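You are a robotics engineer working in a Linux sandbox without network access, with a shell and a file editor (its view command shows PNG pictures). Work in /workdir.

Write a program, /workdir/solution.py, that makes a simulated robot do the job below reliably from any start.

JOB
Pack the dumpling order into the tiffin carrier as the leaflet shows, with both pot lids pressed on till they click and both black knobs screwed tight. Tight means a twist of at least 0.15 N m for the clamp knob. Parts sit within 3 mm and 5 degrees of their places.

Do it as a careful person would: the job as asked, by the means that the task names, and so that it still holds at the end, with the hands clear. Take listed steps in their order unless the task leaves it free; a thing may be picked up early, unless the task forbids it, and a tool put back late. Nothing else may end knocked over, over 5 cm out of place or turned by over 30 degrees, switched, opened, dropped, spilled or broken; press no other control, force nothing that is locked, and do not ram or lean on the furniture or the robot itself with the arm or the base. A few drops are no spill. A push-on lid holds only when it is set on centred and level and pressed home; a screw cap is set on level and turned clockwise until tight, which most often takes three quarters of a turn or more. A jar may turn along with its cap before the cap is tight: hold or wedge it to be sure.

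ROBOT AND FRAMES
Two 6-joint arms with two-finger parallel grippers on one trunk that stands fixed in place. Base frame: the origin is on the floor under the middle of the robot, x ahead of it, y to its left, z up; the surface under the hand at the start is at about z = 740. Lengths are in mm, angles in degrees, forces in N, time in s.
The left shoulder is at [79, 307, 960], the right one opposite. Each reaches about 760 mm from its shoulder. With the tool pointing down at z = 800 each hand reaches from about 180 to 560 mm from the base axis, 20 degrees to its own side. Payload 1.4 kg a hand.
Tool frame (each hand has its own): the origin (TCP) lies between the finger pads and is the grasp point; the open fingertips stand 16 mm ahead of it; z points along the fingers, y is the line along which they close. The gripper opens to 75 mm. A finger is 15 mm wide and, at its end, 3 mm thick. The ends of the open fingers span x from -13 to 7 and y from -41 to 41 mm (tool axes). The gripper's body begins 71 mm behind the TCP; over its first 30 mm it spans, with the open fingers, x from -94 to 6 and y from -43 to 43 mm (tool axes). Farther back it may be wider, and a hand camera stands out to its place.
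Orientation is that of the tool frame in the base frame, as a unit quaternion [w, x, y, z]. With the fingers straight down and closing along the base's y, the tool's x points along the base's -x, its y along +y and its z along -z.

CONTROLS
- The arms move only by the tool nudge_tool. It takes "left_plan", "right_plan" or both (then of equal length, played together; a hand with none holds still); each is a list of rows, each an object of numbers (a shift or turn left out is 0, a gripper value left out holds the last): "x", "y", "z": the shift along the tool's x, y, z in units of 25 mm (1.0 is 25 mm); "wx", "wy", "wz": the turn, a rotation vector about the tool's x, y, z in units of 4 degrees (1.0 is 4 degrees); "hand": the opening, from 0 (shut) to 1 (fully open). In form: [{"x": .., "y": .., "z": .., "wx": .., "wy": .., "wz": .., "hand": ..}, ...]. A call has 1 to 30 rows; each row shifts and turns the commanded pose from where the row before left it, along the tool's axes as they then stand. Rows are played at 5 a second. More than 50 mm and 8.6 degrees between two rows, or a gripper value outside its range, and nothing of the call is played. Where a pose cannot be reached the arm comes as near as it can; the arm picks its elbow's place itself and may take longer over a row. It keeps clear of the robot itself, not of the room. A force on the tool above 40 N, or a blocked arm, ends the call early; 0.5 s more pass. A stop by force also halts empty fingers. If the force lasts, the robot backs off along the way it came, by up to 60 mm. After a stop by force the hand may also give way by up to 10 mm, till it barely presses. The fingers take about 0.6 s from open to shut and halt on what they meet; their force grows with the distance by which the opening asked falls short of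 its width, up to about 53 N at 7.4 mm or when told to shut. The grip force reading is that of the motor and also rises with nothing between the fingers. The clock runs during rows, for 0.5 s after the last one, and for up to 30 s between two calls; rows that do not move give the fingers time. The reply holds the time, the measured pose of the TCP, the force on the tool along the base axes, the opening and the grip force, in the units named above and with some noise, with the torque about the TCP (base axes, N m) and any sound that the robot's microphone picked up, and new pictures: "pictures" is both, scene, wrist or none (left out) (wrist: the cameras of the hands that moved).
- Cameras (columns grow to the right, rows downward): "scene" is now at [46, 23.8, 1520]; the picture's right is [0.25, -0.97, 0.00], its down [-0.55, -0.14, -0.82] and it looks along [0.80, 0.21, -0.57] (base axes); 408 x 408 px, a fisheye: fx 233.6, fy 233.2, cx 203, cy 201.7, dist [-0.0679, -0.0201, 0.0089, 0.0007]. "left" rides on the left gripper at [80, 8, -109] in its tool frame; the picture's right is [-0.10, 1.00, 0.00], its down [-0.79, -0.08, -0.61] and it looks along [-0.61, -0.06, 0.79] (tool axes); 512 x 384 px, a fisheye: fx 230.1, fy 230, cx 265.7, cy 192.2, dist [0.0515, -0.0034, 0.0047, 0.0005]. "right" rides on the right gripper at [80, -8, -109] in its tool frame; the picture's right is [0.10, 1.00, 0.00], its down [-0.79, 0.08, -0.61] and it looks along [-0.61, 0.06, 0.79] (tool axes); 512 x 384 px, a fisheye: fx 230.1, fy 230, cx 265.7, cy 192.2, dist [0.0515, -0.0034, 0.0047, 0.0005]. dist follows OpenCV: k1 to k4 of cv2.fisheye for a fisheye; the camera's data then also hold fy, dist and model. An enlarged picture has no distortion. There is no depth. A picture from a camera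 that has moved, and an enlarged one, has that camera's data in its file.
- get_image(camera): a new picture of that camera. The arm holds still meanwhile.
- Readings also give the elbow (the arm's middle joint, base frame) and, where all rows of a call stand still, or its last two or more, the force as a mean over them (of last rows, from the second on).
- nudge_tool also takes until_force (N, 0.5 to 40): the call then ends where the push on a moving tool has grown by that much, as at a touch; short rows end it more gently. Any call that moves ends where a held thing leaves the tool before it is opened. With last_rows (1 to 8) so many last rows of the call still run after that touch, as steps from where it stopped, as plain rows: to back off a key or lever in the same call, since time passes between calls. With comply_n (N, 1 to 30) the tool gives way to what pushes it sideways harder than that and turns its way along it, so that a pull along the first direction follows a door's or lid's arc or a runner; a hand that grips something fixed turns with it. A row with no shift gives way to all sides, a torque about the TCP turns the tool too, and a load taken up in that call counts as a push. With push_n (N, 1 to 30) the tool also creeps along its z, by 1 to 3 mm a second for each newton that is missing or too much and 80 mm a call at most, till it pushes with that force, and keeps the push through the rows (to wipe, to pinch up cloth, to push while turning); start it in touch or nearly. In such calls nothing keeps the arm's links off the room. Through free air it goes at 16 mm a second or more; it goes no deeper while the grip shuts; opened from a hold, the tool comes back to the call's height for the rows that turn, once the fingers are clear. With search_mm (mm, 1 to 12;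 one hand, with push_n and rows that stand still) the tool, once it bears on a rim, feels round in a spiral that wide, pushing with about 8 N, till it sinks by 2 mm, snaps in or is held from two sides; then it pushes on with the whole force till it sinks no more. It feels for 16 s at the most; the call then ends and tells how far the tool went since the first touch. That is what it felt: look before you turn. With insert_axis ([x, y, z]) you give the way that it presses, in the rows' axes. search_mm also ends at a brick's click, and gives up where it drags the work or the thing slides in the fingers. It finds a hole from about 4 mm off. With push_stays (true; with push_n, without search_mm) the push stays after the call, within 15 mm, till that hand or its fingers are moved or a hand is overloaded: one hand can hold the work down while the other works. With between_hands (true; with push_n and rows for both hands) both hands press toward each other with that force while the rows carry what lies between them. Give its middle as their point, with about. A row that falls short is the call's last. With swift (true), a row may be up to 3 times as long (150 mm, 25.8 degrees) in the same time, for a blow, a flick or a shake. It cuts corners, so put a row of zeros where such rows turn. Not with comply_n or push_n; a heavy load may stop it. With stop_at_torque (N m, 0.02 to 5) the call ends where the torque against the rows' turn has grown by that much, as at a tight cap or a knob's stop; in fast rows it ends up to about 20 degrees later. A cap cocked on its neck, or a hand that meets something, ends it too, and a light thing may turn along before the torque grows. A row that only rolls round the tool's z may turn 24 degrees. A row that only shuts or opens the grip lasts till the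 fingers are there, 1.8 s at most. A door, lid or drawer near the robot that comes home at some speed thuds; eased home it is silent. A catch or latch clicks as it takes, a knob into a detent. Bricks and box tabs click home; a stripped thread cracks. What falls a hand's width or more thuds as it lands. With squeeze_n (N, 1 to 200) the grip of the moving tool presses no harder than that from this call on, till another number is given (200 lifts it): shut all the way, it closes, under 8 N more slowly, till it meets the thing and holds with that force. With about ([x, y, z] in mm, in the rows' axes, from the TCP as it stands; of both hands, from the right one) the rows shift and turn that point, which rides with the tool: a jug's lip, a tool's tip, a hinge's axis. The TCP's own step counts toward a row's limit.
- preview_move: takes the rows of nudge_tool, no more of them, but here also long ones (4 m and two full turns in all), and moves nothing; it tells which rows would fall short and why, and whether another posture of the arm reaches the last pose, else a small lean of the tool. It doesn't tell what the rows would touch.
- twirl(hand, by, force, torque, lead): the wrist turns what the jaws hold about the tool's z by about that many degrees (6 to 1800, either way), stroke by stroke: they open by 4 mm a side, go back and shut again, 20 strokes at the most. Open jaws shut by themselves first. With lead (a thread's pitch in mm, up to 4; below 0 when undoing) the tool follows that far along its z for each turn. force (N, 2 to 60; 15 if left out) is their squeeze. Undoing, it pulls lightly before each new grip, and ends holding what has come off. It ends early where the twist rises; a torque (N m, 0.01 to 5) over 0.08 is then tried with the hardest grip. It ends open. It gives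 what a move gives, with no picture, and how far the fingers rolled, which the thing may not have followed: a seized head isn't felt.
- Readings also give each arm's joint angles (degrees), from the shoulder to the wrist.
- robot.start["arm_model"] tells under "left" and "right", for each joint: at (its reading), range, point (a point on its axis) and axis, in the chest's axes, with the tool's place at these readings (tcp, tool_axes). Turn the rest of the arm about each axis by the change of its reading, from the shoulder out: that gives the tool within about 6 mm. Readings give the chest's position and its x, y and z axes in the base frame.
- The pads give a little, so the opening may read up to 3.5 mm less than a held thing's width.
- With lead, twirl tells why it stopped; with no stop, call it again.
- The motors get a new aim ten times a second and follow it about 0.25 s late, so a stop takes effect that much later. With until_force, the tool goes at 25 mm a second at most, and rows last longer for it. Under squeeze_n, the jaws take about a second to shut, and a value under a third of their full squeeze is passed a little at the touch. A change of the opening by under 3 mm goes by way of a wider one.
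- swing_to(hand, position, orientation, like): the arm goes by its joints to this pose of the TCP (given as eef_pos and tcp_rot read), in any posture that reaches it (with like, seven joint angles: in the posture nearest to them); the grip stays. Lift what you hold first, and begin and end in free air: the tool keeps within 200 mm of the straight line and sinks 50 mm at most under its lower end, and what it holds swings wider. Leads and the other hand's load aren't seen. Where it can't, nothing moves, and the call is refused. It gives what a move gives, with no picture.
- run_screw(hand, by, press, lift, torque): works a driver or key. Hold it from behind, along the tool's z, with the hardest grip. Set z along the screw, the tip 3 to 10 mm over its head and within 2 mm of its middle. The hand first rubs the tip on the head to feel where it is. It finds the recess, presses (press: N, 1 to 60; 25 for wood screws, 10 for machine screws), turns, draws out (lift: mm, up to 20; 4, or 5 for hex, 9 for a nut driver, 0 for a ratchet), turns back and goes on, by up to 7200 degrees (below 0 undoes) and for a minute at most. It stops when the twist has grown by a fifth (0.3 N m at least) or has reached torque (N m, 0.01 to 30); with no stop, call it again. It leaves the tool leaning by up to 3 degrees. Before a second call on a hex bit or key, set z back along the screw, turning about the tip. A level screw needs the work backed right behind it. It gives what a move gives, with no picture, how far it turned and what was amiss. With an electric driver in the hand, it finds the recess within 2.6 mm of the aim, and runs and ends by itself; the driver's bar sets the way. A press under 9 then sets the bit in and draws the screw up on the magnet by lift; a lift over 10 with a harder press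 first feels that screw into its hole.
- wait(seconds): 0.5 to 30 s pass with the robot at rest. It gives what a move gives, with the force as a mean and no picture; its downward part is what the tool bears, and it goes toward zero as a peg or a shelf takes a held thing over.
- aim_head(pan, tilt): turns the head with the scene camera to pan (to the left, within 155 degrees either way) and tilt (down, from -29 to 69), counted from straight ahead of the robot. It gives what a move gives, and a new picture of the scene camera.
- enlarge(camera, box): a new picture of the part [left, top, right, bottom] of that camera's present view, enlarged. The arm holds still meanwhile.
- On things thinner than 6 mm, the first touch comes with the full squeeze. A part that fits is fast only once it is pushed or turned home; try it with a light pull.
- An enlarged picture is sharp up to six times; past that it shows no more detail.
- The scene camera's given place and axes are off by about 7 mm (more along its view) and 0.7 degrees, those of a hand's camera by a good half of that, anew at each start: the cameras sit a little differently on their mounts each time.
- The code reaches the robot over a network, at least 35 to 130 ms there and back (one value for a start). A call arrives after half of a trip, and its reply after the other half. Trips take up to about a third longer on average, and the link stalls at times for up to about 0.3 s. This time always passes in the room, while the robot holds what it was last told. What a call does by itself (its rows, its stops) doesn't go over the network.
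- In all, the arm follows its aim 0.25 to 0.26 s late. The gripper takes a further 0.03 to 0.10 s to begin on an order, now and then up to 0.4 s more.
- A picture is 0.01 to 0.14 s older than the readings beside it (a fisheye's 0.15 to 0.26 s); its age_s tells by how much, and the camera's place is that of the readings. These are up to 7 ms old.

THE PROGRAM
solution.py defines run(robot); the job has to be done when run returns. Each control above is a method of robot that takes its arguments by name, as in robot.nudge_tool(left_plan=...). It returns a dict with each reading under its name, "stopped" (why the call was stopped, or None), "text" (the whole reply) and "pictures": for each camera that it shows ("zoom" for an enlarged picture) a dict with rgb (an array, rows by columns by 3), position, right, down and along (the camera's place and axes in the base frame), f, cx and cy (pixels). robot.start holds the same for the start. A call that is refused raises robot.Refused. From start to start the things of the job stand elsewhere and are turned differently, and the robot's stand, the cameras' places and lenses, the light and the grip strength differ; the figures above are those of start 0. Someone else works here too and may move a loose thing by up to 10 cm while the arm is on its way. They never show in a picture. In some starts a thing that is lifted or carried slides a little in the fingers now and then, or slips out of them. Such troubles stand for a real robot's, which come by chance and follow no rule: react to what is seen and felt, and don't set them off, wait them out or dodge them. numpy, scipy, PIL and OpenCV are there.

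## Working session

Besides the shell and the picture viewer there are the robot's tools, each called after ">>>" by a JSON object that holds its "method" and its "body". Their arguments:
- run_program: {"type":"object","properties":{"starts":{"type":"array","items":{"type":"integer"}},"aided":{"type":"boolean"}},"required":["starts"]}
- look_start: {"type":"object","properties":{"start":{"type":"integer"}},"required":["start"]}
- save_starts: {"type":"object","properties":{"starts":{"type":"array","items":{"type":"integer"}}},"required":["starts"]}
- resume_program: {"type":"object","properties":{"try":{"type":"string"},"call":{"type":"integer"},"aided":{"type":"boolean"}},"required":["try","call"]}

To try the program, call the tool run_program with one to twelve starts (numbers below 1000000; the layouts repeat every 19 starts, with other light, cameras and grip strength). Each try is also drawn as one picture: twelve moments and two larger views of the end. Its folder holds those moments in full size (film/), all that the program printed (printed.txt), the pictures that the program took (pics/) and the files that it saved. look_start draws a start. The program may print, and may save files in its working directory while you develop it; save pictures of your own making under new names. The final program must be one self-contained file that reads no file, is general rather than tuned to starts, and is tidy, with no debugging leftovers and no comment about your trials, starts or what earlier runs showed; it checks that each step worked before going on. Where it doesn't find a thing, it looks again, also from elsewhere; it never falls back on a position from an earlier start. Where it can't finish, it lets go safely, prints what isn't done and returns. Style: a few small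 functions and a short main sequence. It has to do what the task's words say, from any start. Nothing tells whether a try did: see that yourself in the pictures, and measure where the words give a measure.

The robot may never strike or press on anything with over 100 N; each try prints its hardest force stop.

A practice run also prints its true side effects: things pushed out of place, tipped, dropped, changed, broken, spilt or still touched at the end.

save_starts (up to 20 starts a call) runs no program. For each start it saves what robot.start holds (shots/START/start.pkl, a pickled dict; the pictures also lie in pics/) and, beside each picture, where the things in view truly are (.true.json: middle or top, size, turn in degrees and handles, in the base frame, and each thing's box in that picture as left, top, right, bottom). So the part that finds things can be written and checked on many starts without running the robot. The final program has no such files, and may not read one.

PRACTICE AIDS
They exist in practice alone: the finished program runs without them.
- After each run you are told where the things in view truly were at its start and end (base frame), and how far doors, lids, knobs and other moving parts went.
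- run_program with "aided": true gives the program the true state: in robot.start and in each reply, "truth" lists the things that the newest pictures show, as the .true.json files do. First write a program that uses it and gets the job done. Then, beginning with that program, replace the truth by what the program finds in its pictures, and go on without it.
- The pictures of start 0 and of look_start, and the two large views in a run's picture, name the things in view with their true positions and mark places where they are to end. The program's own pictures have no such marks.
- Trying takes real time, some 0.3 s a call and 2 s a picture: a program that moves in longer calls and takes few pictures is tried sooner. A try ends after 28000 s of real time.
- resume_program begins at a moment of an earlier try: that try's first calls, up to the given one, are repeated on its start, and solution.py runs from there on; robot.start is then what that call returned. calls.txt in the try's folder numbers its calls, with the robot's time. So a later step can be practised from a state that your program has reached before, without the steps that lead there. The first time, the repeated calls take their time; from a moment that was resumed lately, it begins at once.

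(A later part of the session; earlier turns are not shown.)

```bash
cd /workdir; cat src/e_arm.py
```

```text
# ---------------------------------------------------------------- an arm

SIDES = {"left": 1, "right": -1}
# Base, shoulder, elbow, wrist pitch, wrist yaw and roll: each joint's place on the link before it, and its axis.
JOINTS = [((60, 0, 960), 2), ((20, 0, 0), 1), ((0, 0, 264), 1), ((245, 0, 60), 1), ((74, 0, 0), 2), ((0, 0, 0), 0)]
LIMITS = np.array([(-100, 100), (-85, 115), (26, 170), (-86, 86), (-84, 84), (-114, 114)])
SLACK = np.array([.15, .45, .35, .25, .28, .18])    # degrees by which a joint trails its aim
UPPER_ARM, FOREARM, FOREARM_BEND = 264.0, np.hypot(245, 60), np.degrees(np.arctan2(60, 245))
WRIST_TO_TOOL = pose((166.3, 0, -44), rot(0, 90, 0))
# How far the readings may err: each joint, the pose of the arm's foot and that of the tool.
DOUBT = np.diag(np.r_[.5, 1, .5, 4, 1.5, 2, 9, 9, 9, .7, .7, .7, 2, 2, 2, .4, .4, .4] ** 2)
TWIST, LEAD = 0.2, 1.0      # a knob's torque (N m) and thread pitch


class Setback(Exception):
    """Something is not as expected: look again and start the step afresh."""


def expect(condition, trouble):
    if not condition:
        raise Setback(trouble)


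def links(side, q):
    """The poses of the forearm, the wrist and the tool at the joint angles (any number of them)."""
    poses = [flat(0, 300 * SIDES[side], 0)]
    for (place, axis), angle in zip(JOINTS, np.moveaxis(q - (0, 0, 90, 0, 0, 0), -1, 0)):
        poses.append(poses[-1] @ pose(place, rot(np.multiply.outer(angle, np.eye(3)[axis]))))
    return poses[3], poses[4], poses[6] @ WRIST_TO_TOOL


def inverse(side, T):
    """The joint angles for tool poses (any number of them); the elbow is straight where they are too far."""
    W = T @ inv(WRIST_TO_TOOL)
    x, y, z = np.moveaxis(W[..., :3, 3] - (60, 300 * SIDES[side], 960), -1, 0)
    base = np.arctan2(y, x)
    c, s = np.cos(base)[..., None], np.sin(base)[..., None]
    ahead, aside = c * W[..., 0, :3] + s * W[..., 1, :3], c * W[..., 1, :3] - s * W[..., 0, :3]
    pitch = np.arctan2(-W[..., 2, 0], ahead[..., 0])
    r, z = np.hypot(x, y) - 20 - 74 * np.cos(pitch), z + 74 * np.sin(pitch)
    bend = np.arccos(np.clip((r * r + z * z - UPPER_ARM ** 2 - FOREARM ** 2) / (2 * UPPER_ARM * FOREARM), -1, 1))
    shoulder = np.arctan2(r, z) - np.arctan2(FOREARM * np.sin(bend), UPPER_ARM + FOREARM * np.cos(bend))
    elbow = bend + np.radians(FOREARM_BEND)
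    return np.degrees(np.stack([base, shoulder, elbow, pitch - shoulder - elbow + np.pi / 2,
                                np.arcsin(np.clip(aside[..., 0], -1, 1)), np.arctan2(-aside[..., 2], aside[..., 1])], -1))


def within_limits(q, spare=0.0):
    """The nearest joint angles inside the limits; a hand that is too far is drawn in at the same height and pitch."""
    q = q + np.maximum(LIMITS[2, 0] - spare - q[..., 2:3], 0) * (0, -.5, 1, -.5, 0, 0)
    return np.clip(q, LIMITS[:, 0] - spare, LIMITS[:, 1] + spare)


def between(A, B, step=30.0, turn=6.0):
    """Poses from A (left out) to B in a straight line."""
    d = gap(A, B)
    count = int(max(norm(d[:3]) / step, norm(d[3:]) / turn)) + 1
    return [shifted(A, d[:3] * k / count, d[3:] * k / count) for k in range(1, count + 1)]


def sweep(start, end, step):
    """Joint angles from start (left out) to end, all joints at once."""
    return np.linspace(start, end, int((abs(end - start) * (1, 1, .8, .7, .7, .5)).max() / step) + 2)[1:]


class Arm:
    """Moves a hand to true poses. How the readings err is learnt from the hand's camera."""

    def __init__(self, robot, side):
        self.robot, self.side = robot, side
        self.errors, self.doubt = np.zeros(18), DOUBT
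        self.rest = (np.zeros(6), np.zeros(3))      # what the last look left unexplained, and where
        self.parts = [Thing(kind, np.eye(4)) for kind in ("forearm", "wrist", "hand")]
        for part, shape in zip(self.parts, (FOREARM_SHAPE, WRIST_SHAPE, None)):
            part.shape, part.margin = shape, 1.5
        self.hand, self.clicked = self.parts[2], False
        self.held = self.origin = None              # what it holds, and where that lay
        self.pads = Thing("pads", np.eye(4))        # carries the held thing, and shifts as that slides
        self.take(robot.start)
        self.command, self.target = self.read, self.q
        self.sense, self.bias = np.ones(6), np.zeros(6)     # each joint's last direction, and its sag
        self.camera = Thing("camera", inv(self.read) @ camera_pose(robot.start["pictures"][side]))
        self.camera.parent = self.pads.parent = self.hand
        self.whole = View(robot.start["pictures"][side], self.camera)
        usual = pose((450, 250 * SIDES[side], 800), DOWN)
        self.learn(inverse(side, usual), usual, (5, 5, 5, 99, 99, 99))

    def take(self, reply):
        w, x, y, z = reply[self.side + "_tcp_rot"]
        self.read = pose(reply[self.side + "_eef_pos"], Rotation.from_quat([x, y, z, w]).as_matrix())
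        self.q, self.width = inverse(self.side, self.read), reply[self.side + "_gripper_width"]
        self.reply, self.hand.shape = reply, hand_shape(round(self.width))
        self.clicked |= "snap" in str(reply.get("heard"))
        for part, T in zip(self.parts, (*self.model(self.q)[:2], self.true(self.q))):
            part.T = T

    def model(self, q, errors=None):
        """Where the forearm, the wrist and the tool are at these readings of the joints."""
        e = self.errors if errors is None else errors
        forearm, wrist, tool = (pose(e[6:9], rot(e[9:12])) @ T for T in links(self.side, q + e[:6]))
        return forearm, wrist, tool @ pose(e[12:15], rot(e[15:]))

    def joints(self, T):
        """The readings of the joints that the model gives for tool poses."""
        e = self.errors
        return inverse(self.side, inv(pose(e[6:9], rot(e[9:12]))) @ T @ inv(pose(e[12:15], rot(e[15:])))) - e[:6]

    def room(self, T):
        """How many degrees the joints stay inside their limits at tool poses; below 0 is out of reach."""
        q = self.joints(T)
        q[..., 2] += min(self.errors[2], 0)
        return np.minimum(q - LIMITS[:, 0], LIMITS[:, 1] - q).min(-1)

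    def leftover(self, T):
        return self.rest[0] * np.exp(-(norm(T[:3, 3] - self.rest[1]) / 150) ** 2)

    def true(self, q):
        T = self.model(q)[2]
        return shifted(T, *np.split(self.leftover(T), 2))

    def aim(self, T):
        return self.joints(shifted(T, *np.split(-self.leftover(T), 2)))

    def slopes(self, q):
        T = self.model(q)[2]
        return np.array([gap(T, self.model(q, self.errors + d)[2]) for d in np.eye(18) * .01]).T / .01

    def uncertainty(self):
        """How far the hand may be off (see fit); less where it has just looked."""
        J = np.kron(np.eye(2), self.hand.T[:3, :3].T) @ self.slopes(self.q)
        play = min(1 + norm(self.hand.at - self.rest[1]) / 100, 2.5)
        return np.hypot(np.sqrt(np.diag(J @ self.doubt @ J.T)), play * np.repeat([1, .25], 3))

    def learn(self, q, T, noise=(1.5, 1.5, 1.5, .35, .35, .35)):
        """Takes in that at the readings q the hand is truly at T."""
        J, before = self.slopes(q), self.errors
        gain = self.doubt @ J.T @ inv(J @ self.doubt @ J.T + np.diag(np.square(noise)))
        for _ in range(3):
            self.errors = before + gain @ (gap(self.model(q)[2], T) + J @ (self.errors - before))
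        self.doubt = self.doubt - gain @ J @ self.doubt + 1e-4 * DOUBT
        self.rest = (gap(self.model(q)[2], T), T[:3, 3].copy())

    def commands(self, path):
        """The poses to command for joint angles, each joint led by as much as its friction holds it back."""
        aims, far = [], self.target
        for q in path:
            self.sense = np.where((q - far) * self.sense < -.1, -self.sense, self.sense)
            far = np.where((q - far) * self.sense > 0, q, far)
            aims.append(q + self.sense * SLACK + self.bias)
        self.target = path[-1]
        return links(self.side, within_limits(np.array(aims), 1.5))[2]

    def follow(self, path, opening=None):
        play({self: path}, opening)

    def go(self, goal, step=20.0):
        """Goes to the goal in a straight line."""
        self.follow([self.aim(T) for T in between(self.true(self.target), goal, step, step / 4)])
        expect(self.miss(goal) < 35, "the %s hand is blocked" % self.side)

    def trim(self, share=.85):
        """Makes up for how far the arm is off its aim."""
        bias = self.bias + share * (self.target - self.q)
        self.bias = bias / max(abs(bias).max() / 4, 1)

    def miss(self, goal, spots=((0, 0, 0),)):
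        """How far the spots (tool frame) are from where the goal has them; height counts less."""
        return norm((apply(goal, spots) - apply(self.hand.T, spots)) * (1, 1, .55), axis=1).max()

    def arrive(self, goal, tolerance, spots=((0, 0, 0),), tries=4):
        """Comes down to the goal again and again, always the same way, till it is met."""
        wanted = self.aim(goal)
        back = self.aim(shifted(goal, 5 * UP)) - wanted
        back += np.where(abs(back) > .15, np.sign(back), -self.sense) * .25
        for k in range(tries):
            self.follow([*sweep(self.target, wanted + back, 2), *(wanted + back * share for share in (1, .5, 0))])
            if self.miss(goal, spots) < tolerance or k == tries - 1:
                return
            self.trim(.5 if k else .85)

    def reset(self):
        """Sets the commanded pose anew, as after a stop it is only roughly known."""
        x, y, z, w = Rotation.from_matrix(self.command[:3, :3]).as_quat().tolist()
        self.take(self.robot.swing_to(hand=self.side, position=self.command[:3, 3].tolist(), orientation=[w, x, y, z]))
        self.bias = np.zeros(6)

    def grip(self, opening, force=200):
        self.take(self.robot.nudge_tool(**{self.side + "_plan": [{"hand": opening / 75}, {}]}, squeeze_n=force))
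        return self.width

    def twirl(self, angle):
        """Screws down the knob between the fingers. Returns how far it rolled, and whether the knob came tight."""
        reply = self.robot.twirl(hand=self.side, by=angle, force=15, torque=TWIST, lead=LEAD)
        self.take(reply)
        self.command = self.commands([self.q])[0]
        return reply.get("fingers rolled", 0), "torque" in str(reply["stopped"])

    def snap(self, around=None, size=60):
        """A view of the hand's camera: all of it, or enlarged to size (mm) round a point."""
        if around is None:
            return View(self.robot.get_image(camera=self.side)["pictures"][self.side], self.camera)
        return enlarged(self.robot, self.side, self.whole, around, size)


def play(paths, opening=None):
    """Takes each arm through its joint angles and lets it come to rest."""
    commands = {arm: arm.commands(path) for arm, path in paths.items()}
    stages = [{arm: arm.command for arm in paths}]
    for goals in zip(*commands.values()):
        lines = [between(stages[-1][arm], goal, 48, 8.4) for arm, goal in zip(paths, goals)]
        stages += [{arm: line[min(k, len(line) - 1)] for arm, line in zip(paths, lines)}
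                   for k in range(max(map(len, lines)))]
    stages += stages[-1:] * 2
    for first in range(0, len(stages) - 1, 30):
        poses = {arm: [stage[arm] for stage in stages[first:first + 31]] for arm in paths}
        plans = {arm.side + "_plan": [row(A, B, opening) for A, B in zip(line, line[1:])] for arm, line in poses.items()}
        reply = next(iter(paths)).robot.nudge_tool(**plans)
        for arm, line in poses.items():
            arm.take(reply)
            arm.command = line[-1]
            if reply["stopped"]:
                arm.target, arm.command = arm.q, arm.read
        expect(not reply["stopped"], reply["stopped"])


def row(A, B, opening):
    step = inv(A) @ B
    values = dict(zip(("x", "y", "z", "wx", "wy", "wz"), np.r_[step[:3, 3] / 25, rotvec(step) / 4].round(5).tolist()))
    return values if opening is None else {**values, "hand": opening / 75}


def enlarged(robot, name, whole, around, size):
    middle, half = whole.pixels(around), whole.f[0] * size / 2 / norm(around - whole.camera.at)
    half = min(max(half, whole.size[0] / 12), whole.size[1] / 2 - 1)
    middle = np.clip(middle, half, whole.size - half)
    area = [int(v) for v in (*(middle - half), *(middle + half))]
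    return View(robot.enlarge(camera=name, box=area)["pictures"]["zoom"], whole.camera)
```

```bash
cd /workdir; cat src/f_world.py
```

```text
# ---------------------------------------------------------------- what is where

PARKED = np.array([0, -25, 85, 45, 0, 0.0])     # joint angles: raised, and out of the scene camera's sight
SCENE_PLAY = np.array([1.5, 1.5, 1.5, .15, .15, .15])
STACK = ("frame", "blue tin", "yellow tin", "red tin", "cover")


def slide(thing, across=.25, down=1.5):
    """The freedom (see fit) of a held thing. How far away a small one is can't be seen, so one way must be known."""
    most = max(across, down)
    if thing.kind == "handle":      # its round bar can roll between the fingers
        return np.array([most, .5, most, 2, .7 * most, .5])
    return np.array([most, .5, most, .3, most, .5] if thing.shape.big else [across, .35, down, .3, .7 * most, .5])


class World:
    """The things of the job as last seen, and the ways to look at them."""

    def __init__(self, robot):
        self.robot, self.things, self.bounds, self.busy = robot, [], None, None
        self.first = None                       # the first top view, kept till every part in it is known
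        self.packed = {}                        # the thing that each finished step has put in place
        self.turns = collections.Counter()      # how far each knob has been screwed
        self.arms = [Arm(robot, side) for side in SIDES]
        picture = robot.aim_head(pan=0, tilt=55)["pictures"]["scene"]
        self.head = Thing("camera", camera_pose(picture))
        self.whole = View(picture, self.head)

    def of_kind(self, kind):
        return [thing for thing in self.things if thing.kind == kind]

    def loose(self, kind):
        return [thing for thing in self.of_kind(kind) if thing not in self.packed.values()]

    def hiders(self):
        return self.things + [part for arm in self.arms for part in arm.parts]

    def missing(self):
        return {kind: KIT[kind][0] - len(self.of_kind(kind)) for kind in KIT if len(self.of_kind(kind)) < KIT[kind][0]}

    def stack(self):
        """The frame and the tins and cover on it, from the bottom up."""
        return sorted((thing for thing in self.things if thing.kind in STACK
                       and (thing.kind == "frame" or thing.parent in self.things)), key=lambda thing: thing.at[2])

    def forget(self, thing):
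        self.things = [other for other in self.things if not other.rides_on(thing)]

    def survey(self):
        """Checks the known things and seeks the others with the scene camera; the arms must be parked."""
        places = [(x, y, TABLE + 10) for x in (430, 690) for y in (20, -210, -440, 250, 480)]
        views = [enlarged(self.robot, "scene", self.whole, np.array(p), 320) for p in places]
        top, known = TopView(views, self.bounds), {thing: level(2, 1) for thing in self.things if not thing.parent}
        self.review(top, fit(views, self.things, self.hiders(), {self.head: SCENE_PLAY, **known}, 5))
        self.seek(top)
        if not self.bounds:
            for _ in range(2):
                fit(views, self.things, self.things,
                    {self.head: np.array([1, 1, 9, .7, .7, .1]), **{thing: level(20, 3) for thing in self.things}}, 3)
                top = TopView(views)
                self.seek(top)
            self.bounds, self.first = top.bounds, top
            self.chart()

    def chart(self):
        """Maps the wall and whatever on the table is not a known part."""
        if self.first:
            heights = self.first.strangers(self.things)
            self.ground = ndimage.maximum_filter(heights, 25)
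            self.leeway = CELL * ndimage.distance_transform_edt(heights == TABLE) - 6
        if not self.missing():
            self.first = None

    def review(self, top, shares):
        """Forgets the loose things that are no longer where they were, and follows the carrier if it was moved."""
        stack = self.stack()
        for thing, (share, seen) in shares.items():
            if not thing.parent and thing not in stack[:len(stack) > 1] and share < .4 and seen > 8:
                self.forget(thing)
        if len(stack) > 1 and shares[stack[-1]][0] < .35:
            others = [thing for thing in self.things if not thing.rides_on(stack[0])]
            for found in top.find(stack[-1].kind, 1, others, stack[-1].at[2]):
                turn = yaw_of(stack[0].T) + wrap(yaw_of(found.T) - yaw_of(stack[0].T), 180)
                stack[0].T = flat(*found.at[:2], TABLE, turn)

    def seek(self, top):
        """Seeks what is missing on the bare table, then in tins and on the carrier."""
        for kind, count in self.missing().items():
            self.things += top.find(kind, count, self.things)
        floors = [thing.at[2] + TIN_FLOOR for thing in self.stack()[1:]]
        for z in [TABLE + TIN_FLOOR] + floors[-1:] if self.bounds else ():
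            for kind, count in self.missing().items():
                self.things += top.find(kind, count, self.things, z, among=True)
        self.chart()

    def look(self, arm, free={}, close=(), reach=6.0):
        """Corrects the poses of the hand, of what it holds and of the free things. Returns how well each is seen.

        close: points and sizes for enlarged views, with which the scene camera looks too.
        """
        views = [arm.snap()] + [arm.snap(*spot) for spot in close]
        free = {arm.hand: arm.uncertainty(), **({arm.pads: slide(arm.held)} if arm.held else {}), **free}
        if arm.held:
            self.find_in_hand(arm, views[0])
        if close:
            views += [enlarged(self.robot, "scene", self.whole, np.mean([p for p, _ in close], 0), 280)]
            free[self.head] = SCENE_PLAY
        shown = [thing for thing in self.things if views[0].shows(apply(thing.T, thing.shape.corners[::5])).any()]
        loose = {thing: level(1, .5 * bool(thing.shape.period)) for thing in shown if not thing.parent}
        fit(views, shown, self.hiders(), free, reach)
        shares = fit(views, shown, self.hiders(), {**loose, **free}, 2)
        arm.learn(arm.q, arm.hand.T)
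        self.views = views
        for thing in loose:
            if shares[thing][0] < .2 and shares[thing][1] > 25 and norm(thing.at - arm.camera.at) < 320:
                self.follow_up(thing, views[0])
        return collections.defaultdict(lambda: (0, 0), shares)

    def find_in_hand(self, arm, view):
        """Seeks a held thing that isn't seen well at its place farther across and along the fingers."""
        start, best, mark = arm.pads.local, arm.pads.local, None
        for x, z in ((0, 0), (7, 0), (-7, 0), (14, 0), (-14, 0), (0, 7)):
            arm.pads.local = start @ pose((x, 0, z))
            share, seen = fit([view], [arm.held], self.hiders(), {arm.pads: slide(arm.held, 2, 2)}, 4)[arm.held]
            if mark is None:
                mark = share + .1
                if share > .65 or seen < 8:
                    break
            elif share > mark and seen > 8:
                best, mark = arm.pads.local, share
        arm.pads.local = best

    def follow_up(self, thing, view):
        """Seeks a thing that isn't seen at its place round about it, in this view and with the scene camera."""
        others = [other for other in self.hiders() if other is not thing]
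        for view in (view, enlarged(self.robot, "scene", self.whole, thing.at, 380)):
            for found in TopView([view], self.bounds).find(thing.kind, 1, others):
                if norm(found.at - thing.at) < 130:
                    thing.T = found.T
                    return

    def find_fingertips(self, arm):
        """Corrects where the camera sits on the hand."""
        tips = Thing("fingertips", arm.hand.T)
        tips.shape = fingertips_shape(arm.width)
        views = [arm.snap(), arm.snap(arm.hand.at, 120)]
        return [fit(views, [tips], [], {arm.camera: np.array([4, 4, 4, 0, 0, 0])}, reach) for reach in (9, 3)][-1][tips]

    def find_bearings(self, arm):
        """Turns the hand's pose till the coloured things fall where its camera sees them."""
        view, start = arm.snap(), arm.hand.T
        hsv = cv2.cvtColor(view.rgb, cv2.COLOR_RGB2HSV)
        turns = np.array(list(itertools.product(range(-8, 9, 2), range(-12, 13, 2), range(-6, 7, 2))))
        backs = np.array([start @ inv(shifted(start, 0, turn)) for turn in turns])
        scores = -.002 * (turns ** 2).sum(1)
        for thing in self.things:
            _, look, length, width, heights = KIT[thing.kind]
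            if look in ("red", "blue", "yellow", "leaf", "green"):
                seen = cv2.GaussianBlur(np.float32(has_hue(hsv, look)), (0, 0), 2)
                for rim, weight in ((-8, 1), (24, -.5)):
                    points = apply(thing.T, outline(length + rim, width + rim, 8, np.mean(heights), steps=3))
                    points = points @ backs[:, :3, :3].transpose(0, 2, 1) + backs[:, None, :3, 3]
                    u, v = np.moveaxis(np.clip(view.pixels(points), 0, view.size - 1).astype(int), -1, 0)
                    scores += weight * (seen[v, u] * view.shows(points)).mean(1)
        arm.hand.T = shifted(start, 0, turns[scores.argmax()])
        for reach in (16, 6):
            shares = fit([view], self.things, self.hiders(), {arm.hand: np.array([8, 8, 8, 3, 3, 3])}, reach)
        arm.learn(arm.q, arm.hand.T)
        return agreement(shares)
```

```bash
cd /workdir; cat src/g_plan.py
```

```text
# ---------------------------------------------------------------- grasps, and ways to carry things

# pick: the tool on the thing as it lies; hold: the same once the closing fingers have drawn it in line.
Grasp = collections.namedtuple("Grasp", "pick hold opening cost")
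Way = collections.namedtuple("Way", "arm grasp goal cost")
NEAR, WIDE = 2.0, 10.0      # clearance where the hand has looked, and on its way
# For things gripped from above: their width, and how high the fingertips stay above their foot.
TOP_GRIPS = {"parcel": (28, 7.5), "pot": (38, 9), "dish": (35, 9), "lid": (45, 2), "knob": (26, 3.5), "cover": (23, 4.5)}


def attitude(yaw=0, pitch=0, lean=0):
    """Tool axes: pitched about the line along which the fingers close, and that line leaning."""
    return rot(0, 0, yaw) @ rot(lean, 0, 0) @ rot(0, -pitch, 0) @ DOWN


def from_above(kind, x, R):
    width, floor = TOP_GRIPS[kind]
    tips = box((-7, 7), (-width / 2 - 3, width / 2 + 3), [5]) @ R.T
    return backed(pose((x, 0, floor - tips[:, 2].min()), R), 11)


def tin_grasps():
    """One long wall between the fingers; a leaning hand reaches farther, and tips the empty tin up as it shuts."""
    for side, flip, x, pitch, lean in itertools.product(
            (0, 180), (0, 180), (0, -20, 20, -32, 32, -55, 55), (0, -10, 10, -20, 20, -32, 32, 45), (0, 10, 20, 30, 38, 44)):
        rim, depth = flat(0, 0, 0, side) @ pose((x, -41, TIN_HEIGHT)), min(25, 28 * np.cos(np.radians(lean)))
        hold, slant = backed(pose(R=attitude(flip, pitch)), 16 - depth), depth * np.tan(np.radians(lean))
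        yield Grasp(rim @ pose(R=rot(lean, 0, 0)) @ pose((0, -slant / 2, 0)) @ hold, rim @ hold, max(18, slant + 10),
                    abs(x) / 40 + abs(pitch) / 25 + (lean / 25) ** 2)


def handle_grasps():
    """Across the bar; near its end and with the very fingertips to reach farthest."""
    for yaw, (x, ahead), pitch, lean in itertools.product(
            (0, 180), ((0, 4), (-15, 4), (15, 4), (-24, 7), (24, 7)), (0, -15, 15, -30, 30), range(-72, 73, 8)):
        hold = backed(pose((x, 0, BAR), attitude(yaw, pitch, lean)), ahead)
        yield Grasp(hold, hold, 28, abs(x) / 20 + (ahead - 4) / 3 + abs(pitch) / 25 + (lean / 45) ** 2)


def long_grasps(kind, offsets):
    """Across a parcel or the cover's ridge; fingers that come askew turn it as they shut."""
    manners = [(askew, 0, 11) for askew in (0, -20, 20, -35, 35, -45, 45)] + [(0, lean, 5) for lean in (0, -7, 7)]
    for yaw, x, pitch, (askew, lean, spare) in itertools.product(
            (0, 180), offsets, (0, -10, 10, -20, 20, -30, 30, 38, 45), manners):
        hold, a = from_above(kind, x, attitude(yaw, pitch)), np.radians(abs(askew))
        pick = flat(x, 0, 0, askew) @ flat(-x, 0, 0) @ from_above(kind, x, attitude(yaw, pitch, lean))
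        yield Grasp(pick, hold, (TOP_GRIPS[kind][0] + 18 * np.sin(a)) / np.cos(a) + spare,
                    abs(x) / (112 if kind == "cover" else 14) + (pitch / 25) ** 2 + max(pitch, 0) / 50
                    + abs(askew) / 15 + abs(lean) / 4 + (11 - spare) / 4)


def round_grasps(kind):
    for yaw, pitch in itertools.product(range(0, 360, 15), (0, -10, 10, -20, 20, 30, 38, 44, 49)):
        hold = from_above(kind, 0, attitude(yaw, pitch))
        yield Grasp(hold, hold, TOP_GRIPS[kind][0] + 12, abs(pitch) / 15)


@functools.lru_cache(None)
def grasps(kind):
    """All grasps of a kind of thing, as one Grasp of arrays."""
    family = (tin_grasps() if "tin" in kind else handle_grasps() if kind == "handle"
              else long_grasps(kind, (0, -14, 14)) if kind == "parcel"
              else long_grasps(kind, (0, -25, 25, -55, 55)) if kind == "cover" else round_grasps(kind))
    return Grasp(*map(np.array, zip(*family)))


def clearance(world, arm, q, width, ignore, load=None):
    """For each set of joint angles, how far the arm and its load (points in the tool frame) keep from everything."""
    forearm, wrist, tool = arm.model(q)
    hand = np.vstack([hand_shape(round(width)).cloud(7), CAMERA_SHAPE.cloud(9)])
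    parts = [(forearm, FOREARM_SHAPE.cloud(20), 12), (wrist, WRIST_SHAPE.cloud(20), 12),
             (tool, hand, .04 * norm(hand, axis=1) - .7)] + [(tool, load, 0)] * (load is not None)
    points = np.concatenate([apply(T, cloud) for T, cloud, _ in parts], 1)
    cells, z = cells_of(points), points[..., 2] + NEAR - 1
    gaps = np.maximum(z - world.ground[cells], np.minimum(z - TABLE, world.leeway[cells]))
    low = points[..., 2] < TABLE + ROD_TOP + 35
    some, least = points[low], gaps[low]
    for thing in world.things:
        corners = apply(thing.T, thing.shape.corners)
        near = ((some > corners.min(0) - 30) & (some < corners.max(0) + 30)).all(1)
        if thing is not ignore and near.any():
            least[near] = np.minimum(least[near], thing.distance(some[near]))
    gaps[low] = least
    return (gaps - np.concatenate([np.broadcast_to(play, len(cloud)) for _, cloud, play in parts])).min(1)


def way_out(world, arm, T, width, ignore, load=None, least=-2.0):
    """How far the hand must draw back from T (straight up, with a load) to be in the open; None if it can't."""
    steps = np.arange(0, 200, 8.0)
    poses = backed(T, steps) if load is None else shifted(T, np.outer(steps, UP))
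    q = arm.joints(poses)
    blocked = (arm.room(poses) < min(least, 0)) | (clearance(world, arm, q, width, ignore) < least)
    count = np.argmax(np.r_[blocked, True])
    if count > 4:
        gaps = clearance(world, arm, q[4:count], width, None if load is None else ignore, load)
        free = gaps > (WIDE + 1 if count < 20 else np.clip(gaps[-1] - 1, NEAR + 2, WIDE + 1))     # as beside the wall
        return steps[4 + free.argmax()] if free.any() else None


def load_of(thing, hold):
    return apply(inv(hold), thing.shape.cloud(9))


def strain(arm, T):
    """A cost for poses near the end of the arm's reach."""
    room = np.minimum(arm.room(T), arm.room(shifted(T, 32 * UP)))
    return np.where(room > 1, (np.maximum(16 - room, 0) / 9) ** 2, np.inf)


def likeness(poses, T):
    """1 for poses that are the same as T, falling to 0 for those that are some cm or 30 degrees from it."""
    return np.exp(-(((poses - T)[..., :3, :] * (2, 2, 2, 1 / 40)) ** 2).sum((-1, -2)))


def find_way(world, thing, goals, upright=False, tries=250):
    """The easiest arm, grasp and goal (of poses, each with a cost) for carrying the thing in one go."""
    family, start = grasps(thing.kind), thing.T
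    poses, extra = map(np.array, zip(*goals))
    tools = poses @ family.hold[:, None]
    exact = poses[0, 2, 3] > TABLE + 1 and not thing.shape.big      # a steep hand can't see well how it holds these
    usable = tilt_of(family.hold) > 180 - (1 if upright else 90 if not exact else 22 if thing.kind == "parcel" else 31)
    if thing.parent:
        usable &= abs(family.pick - family.hold).max((1, 2)) < 1e-6
    costs = np.full((len(world.arms), *tools.shape[:2]), np.inf)
    for table, arm in zip(costs, world.arms):
        first = family.cost + strain(arm, start @ family.pick) + .3 * (arm is not world.busy)
        rows = np.isfinite(first) & usable
        table[rows] = first[rows, None] + extra + strain(arm, tools[rows])
    order, picks = costs.copy(), set()      # what is like something that didn't fit is tried later
    for _ in range(tries):
        a, g, k = np.unravel_index(order.argmin(), order.shape)
        if np.isinf(order[a, g, k]):
            return None
        arm, grasp = world.arms[a], Grasp(*(column[g] for column in family))
        if (a, g) not in picks and not can_stop(world, arm, thing, start, grasp.pick, grasp):
            order[a] += .3 * likeness(family.pick, grasp.pick)[:, None]
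            order[a, g] = np.inf
        elif can_stop(world, arm, thing, poses[k], grasp.hold, grasp._replace(opening=release_width(thing))):
            return Way(arm, grasp, k, costs[a, g, k])
        else:
            like = likeness(tools, tools[g, k])
            order[a] += .3 * like / (1.001 - like) + .05 * (norm(poses[:, :3, 3] - poses[k, :3, 3], axis=1) < 1)
            order[a, g, k] = np.inf
            picks.add((a, g))


def release_width(thing):
    return TOP_GRIPS[thing.kind][0] + 5 if thing.kind in TOP_GRIPS else 24 if thing.kind == "handle" else 12


def can_stop(world, arm, thing, T, tool, grasp):
    """Whether the hand gets to and from the thing at T, both empty and with it."""
    with thing.supposed(T):
        return all(way_out(world, arm, T @ tool, grasp.opening, thing, load, NEAR)
                   for load in (None, load_of(thing, grasp.hold)))


def free_spots(world, thing, reserved=()):
    """Places on the table with room round them for the thing, those near it and within easy reach first."""
    others = [other for other in world.things if other is not thing]
    room = np.where(world.ground > TABLE, 0, distance_from(others + list(reserved)))
    room[:int((world.bounds[0] + 10 - CORNER[0]) / CELL)] = 0
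    yaws = range(0, 180, 15 if thing.shape.big else 45) if thing.shape.period else [0]
    spots = np.array([flat(0, 0, TABLE, yaw) for yaw in yaws])
    spots = shifted(spots[:, None], box(np.arange(world.bounds[0] + 25, 720, 12), np.arange(-480, 520, 12), [0])).reshape(-1, 4, 4)
    space = room[cells_of(apply(spots, thing.shape.cloud(12)))].min(1)
    x, y = spots[:, :2, 3].T
    costs = (norm(spots[:, :2, 3] - thing.at[:2], axis=1) / 150 + np.maximum(np.hypot(x - 60, abs(y) - 300) - 470, 0) / 20
             + np.maximum(32 - space, 0) / 8 + np.maximum(world.bounds[0] + 50 - x, 0) / 20)
    costs[space < 16] = np.inf
    while np.isfinite(costs.min()):
        best = spots[costs.argmin()]
        yield best
        costs[(norm(spots[:, :2, 3] - best[:2, 3], axis=1) < 30) & (spots[:, :2, 0] @ best[:2, 0] > .9)] = np.inf


def alike(thing, T):
    """The poses in which the thing looks as it does at T."""
    return [T @ flat(0, 0, 0, yaw) for yaw in range(0, 360, thing.shape.period or 15)]


def rake_strokes(thing):
    """Tool poses with the shut fingers hooked over the thing's far side, each with the way to pull and a cost.

    A short hook comes down on the far edge; a full one clears it.
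    """
    cloud = thing.shape.cloud(4) @ thing.T[:3, :3].T
    for heading, aside in itertools.product(range(-50, 51, 10), range(-60, 61, 15)):
        axes = rot(0, 0, heading)
        ahead, across, up = (cloud @ axes).T
        askew = abs(wrap(heading - yaw_of(thing.T), 90)) * bool(thing.shape.period)
        for tilt, roll, short in itertools.product((40, 46, 52, 57), (-90, 90), (0, .8)):
            if ((abs(across - aside) < 3) & (up > 8)).any():
                beyond = ahead + (1 - short) * (up - 2) * np.tan(np.radians(tilt + 8))
                tip = thing.at + axes @ (beyond[(abs(across - aside) < 9) & (up > 8)].max() + 4, aside, 4.5)
                yield (backed(pose(tip, attitude(heading, tilt) @ rot(0, 0, roll)), 16), -axes[:, 0],
                       3 * abs(aside) / thing.shape.size + askew / 20 + tilt / 20 + short)


def find_rake(world, thing):
    """The arm, its pose and its stroke for raking the thing nearer; None if there is none."""
    room = distance_from([other for other in world.things if other is not thing])
    cloud, options = apply(thing.T, thing.shape.cloud(12)), []
    for (tool, way, cost), length in itertools.product(rake_strokes(thing), (130, 100, 70)):
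        swept = cloud + np.arange(20, length + 15, 10)[:, None, None] * way
        if room[cells_of(swept)].min() > 10:
            options.append((tool, length * way, cost - length / 40))
    if options:
        tools, strokes, costs = map(np.array, zip(*options))
        costs = np.array([costs + strain(arm, tools) + strain(arm, shifted(tools, strokes)) for arm in world.arms])
        for a, k in zip(*np.unravel_index(costs.argsort(None)[:min(200, np.isfinite(costs).sum())], costs.shape)):
            arm, path = world.arms[a], shifted(tools[k], np.linspace(0, strokes[k], 8))
            if clearance(world, arm, arm.joints(path), 0, thing).min() > NEAR:
                return arm, tools[k], strokes[k]


def kept_level(arm, q):
    """Joint angles much like these, along which the hand tilts no more than from the first to the last."""
    T = arm.model(q)[2]
    ups = np.einsum("nij,nj->ni", T[:, :3, :3], unit(np.linspace(T[0, 2, :3], T[-1, 2, :3], len(q))))
    return within_limits(arm.joints(shifted(T, 0, np.degrees(np.cross(ups, UP)))), 1.5)


def route(world, arm, end, width):
    """Joint angles that take the arm and its load from where it is to end, round everything."""
    held, start = arm.held, arm.target
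    in_hand = inv(arm.hand.T) @ held.T if held else None
    load = load_of(held, inv(in_hand)) if held else None
    ends = np.array([start, end])
    margin = min(WIDE, clearance(world, arm, ends, width, held, load).min() - 2)

    def vias(q):
        T = arm.model(q)[2]
        inward = unit(np.r_[np.array([60, 300 * SIDES[arm.side]]) - T[:2, 3], 0])
        shifts = [up * UP + pull * inward for up in (20, 0, 50, 90, 130, 170, 230) for pull in (0, 50, 110, 180)]
        return within_limits(arm.joints(shifted(T, np.array(shifts))))

    def leg(i, j, step):
        q = sweep(stops[i], stops[j], step)
        return kept_level(arm, np.vstack([stops[i], q]))[1:] if held else q

    @functools.lru_cache(None)
    def room(i, j):
        q = leg(i, j, 1.2)
        if held:
            path, usual = arm.model(q)[2] @ in_hand, arm.model(ends)[2] @ in_hand
            if (tilt_of(path).max() > tilt_of(usual).max() + (15 if held.kind in ("pot", "dish") else 35)
                    or path[:, 0, 3].min() < min(world.bounds[0] + 10, usual[:, 0, 3].min() - 15)):
                return -np.inf
        return clearance(world, arm, q, width, held, load).min() - 6 * (min(i, j) > 1)

    stops = np.vstack([ends, vias(start), vias(end)])
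    places = np.c_[arm.model(stops)[2][:, :3, 3], stops]
    lengths, half = norm(places[:, None] - places, axis=-1), len(stops) // 2 + 1
    pairs = sorted(itertools.product(range(2, half), range(half, len(stops))),
                   key=lambda ij: lengths[0, ij[0]] + lengths[ij] + lengths[ij[1], 1])
    for least, (i, j) in itertools.product((margin, min(margin, 4)), pairs):
        if room(0, i) > least and room(j, 1) > least and room(i, j) > least:
            legs = [leg(a, b, 3 if held else 4.5) for a, b in ((0, i), (i, j), (j, 1))]
            return np.vstack([np.vstack([q, q[-1]]) for q in legs])
    raise Setback("no free path for the %s hand" % arm.side)


# ---------------------------------------------------------------- where the carrier is packed

def plate_gap(path, thing):
    """How near the frame's plate comes to the thing on its way through these poses."""
    points = apply(inv(np.array(path)), apply(thing.T, thing.shape.cloud(12)))
    return norm(np.maximum(abs(points[..., :2]) - (75, 9.3), 0), axis=-1).min() - 31


def plan_station(world, frame):
    """A path for the frame to a place that both hands reach from above, and the things in its way."""
    options, start = [], frame.T
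    yaw = yaw_of(start) + wrap(90 - yaw_of(start), 180)
    nearest = max(world.bounds[0] + 42, 370)
    for x, y, turn in itertools.product(np.arange(nearest, max(nearest, 430) + 1, 15), range(-30, 31, 15), (0, .5, .85)):
        end = flat(x, y, TABLE, yaw)
        via = flat(start[0, 3] + turn * (x - start[0, 3]), start[1, 3], TABLE, yaw) if turn else start
        path = between(start, via, 12, 2) + between(via, end, 12, 2)
        blockers = [thing for thing in world.things if thing is not frame and not thing.parent and (
            plate_gap(path, thing) < min(14, plate_gap([start], thing) - 3)
            or plate_gap([end], thing) < (14 if thing.shape.big else 36))]
        cost = sum(6 if thing.shape.big else 1 for thing in blockers) + abs(y) / 30 + max(x - 400, 0) / 40 + turn / 5
        options.append((cost, path, blockers))
    return min(options, key=lambda option: option[0])[1:]


def rod_grasp(world, arm, frame, path):
    """How this hand holds the rod on its side all along the path, in the frame's axes."""
    poses, x = np.array([frame.T] + path[::3] + path[-1:]), ROD * SIDES[arm.side] * np.sign(frame.T[1, 0])
    options = []
    for heading, pitch in itertools.product(range(0, 61, 10), range(20, 76, 5)):
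        hold = backed(pose((x, 0, 112), attitude(-np.sign(frame.T[1, 0]) * 90 - SIDES[arm.side] * heading, pitch)), 2)
        options.append((strain(arm, poses @ hold).max() + pitch / 40 + abs(heading - 25) / 40, hold))
    for cost, hold in sorted(options, key=lambda option: option[0]):
        if (np.isfinite(cost) and way_out(world, arm, frame.T @ hold, 30, frame, least=NEAR)
                and clearance(world, arm, arm.joints(poses @ hold), 30, frame).min() > WIDE):
            return hold
    raise Setback("the %s hand can't reach its rod" % arm.side)


def seats(thing, x, z):
    """The poses, relative to its holder, in which the thing may be set down at x and z, each with a cost."""
    if thing.kind != "parcel":
        return [(T, 0) for T in alike(thing, flat(x, 0, z))]
    return [(T @ pose(R=rot(roll, pitch, 0)), (abs(roll) + abs(pitch)) / 8)
            for T in alike(thing, flat(x, 0, z, 90)) for roll in (0, -6, 6) for pitch in (0, -5, 5)]
```

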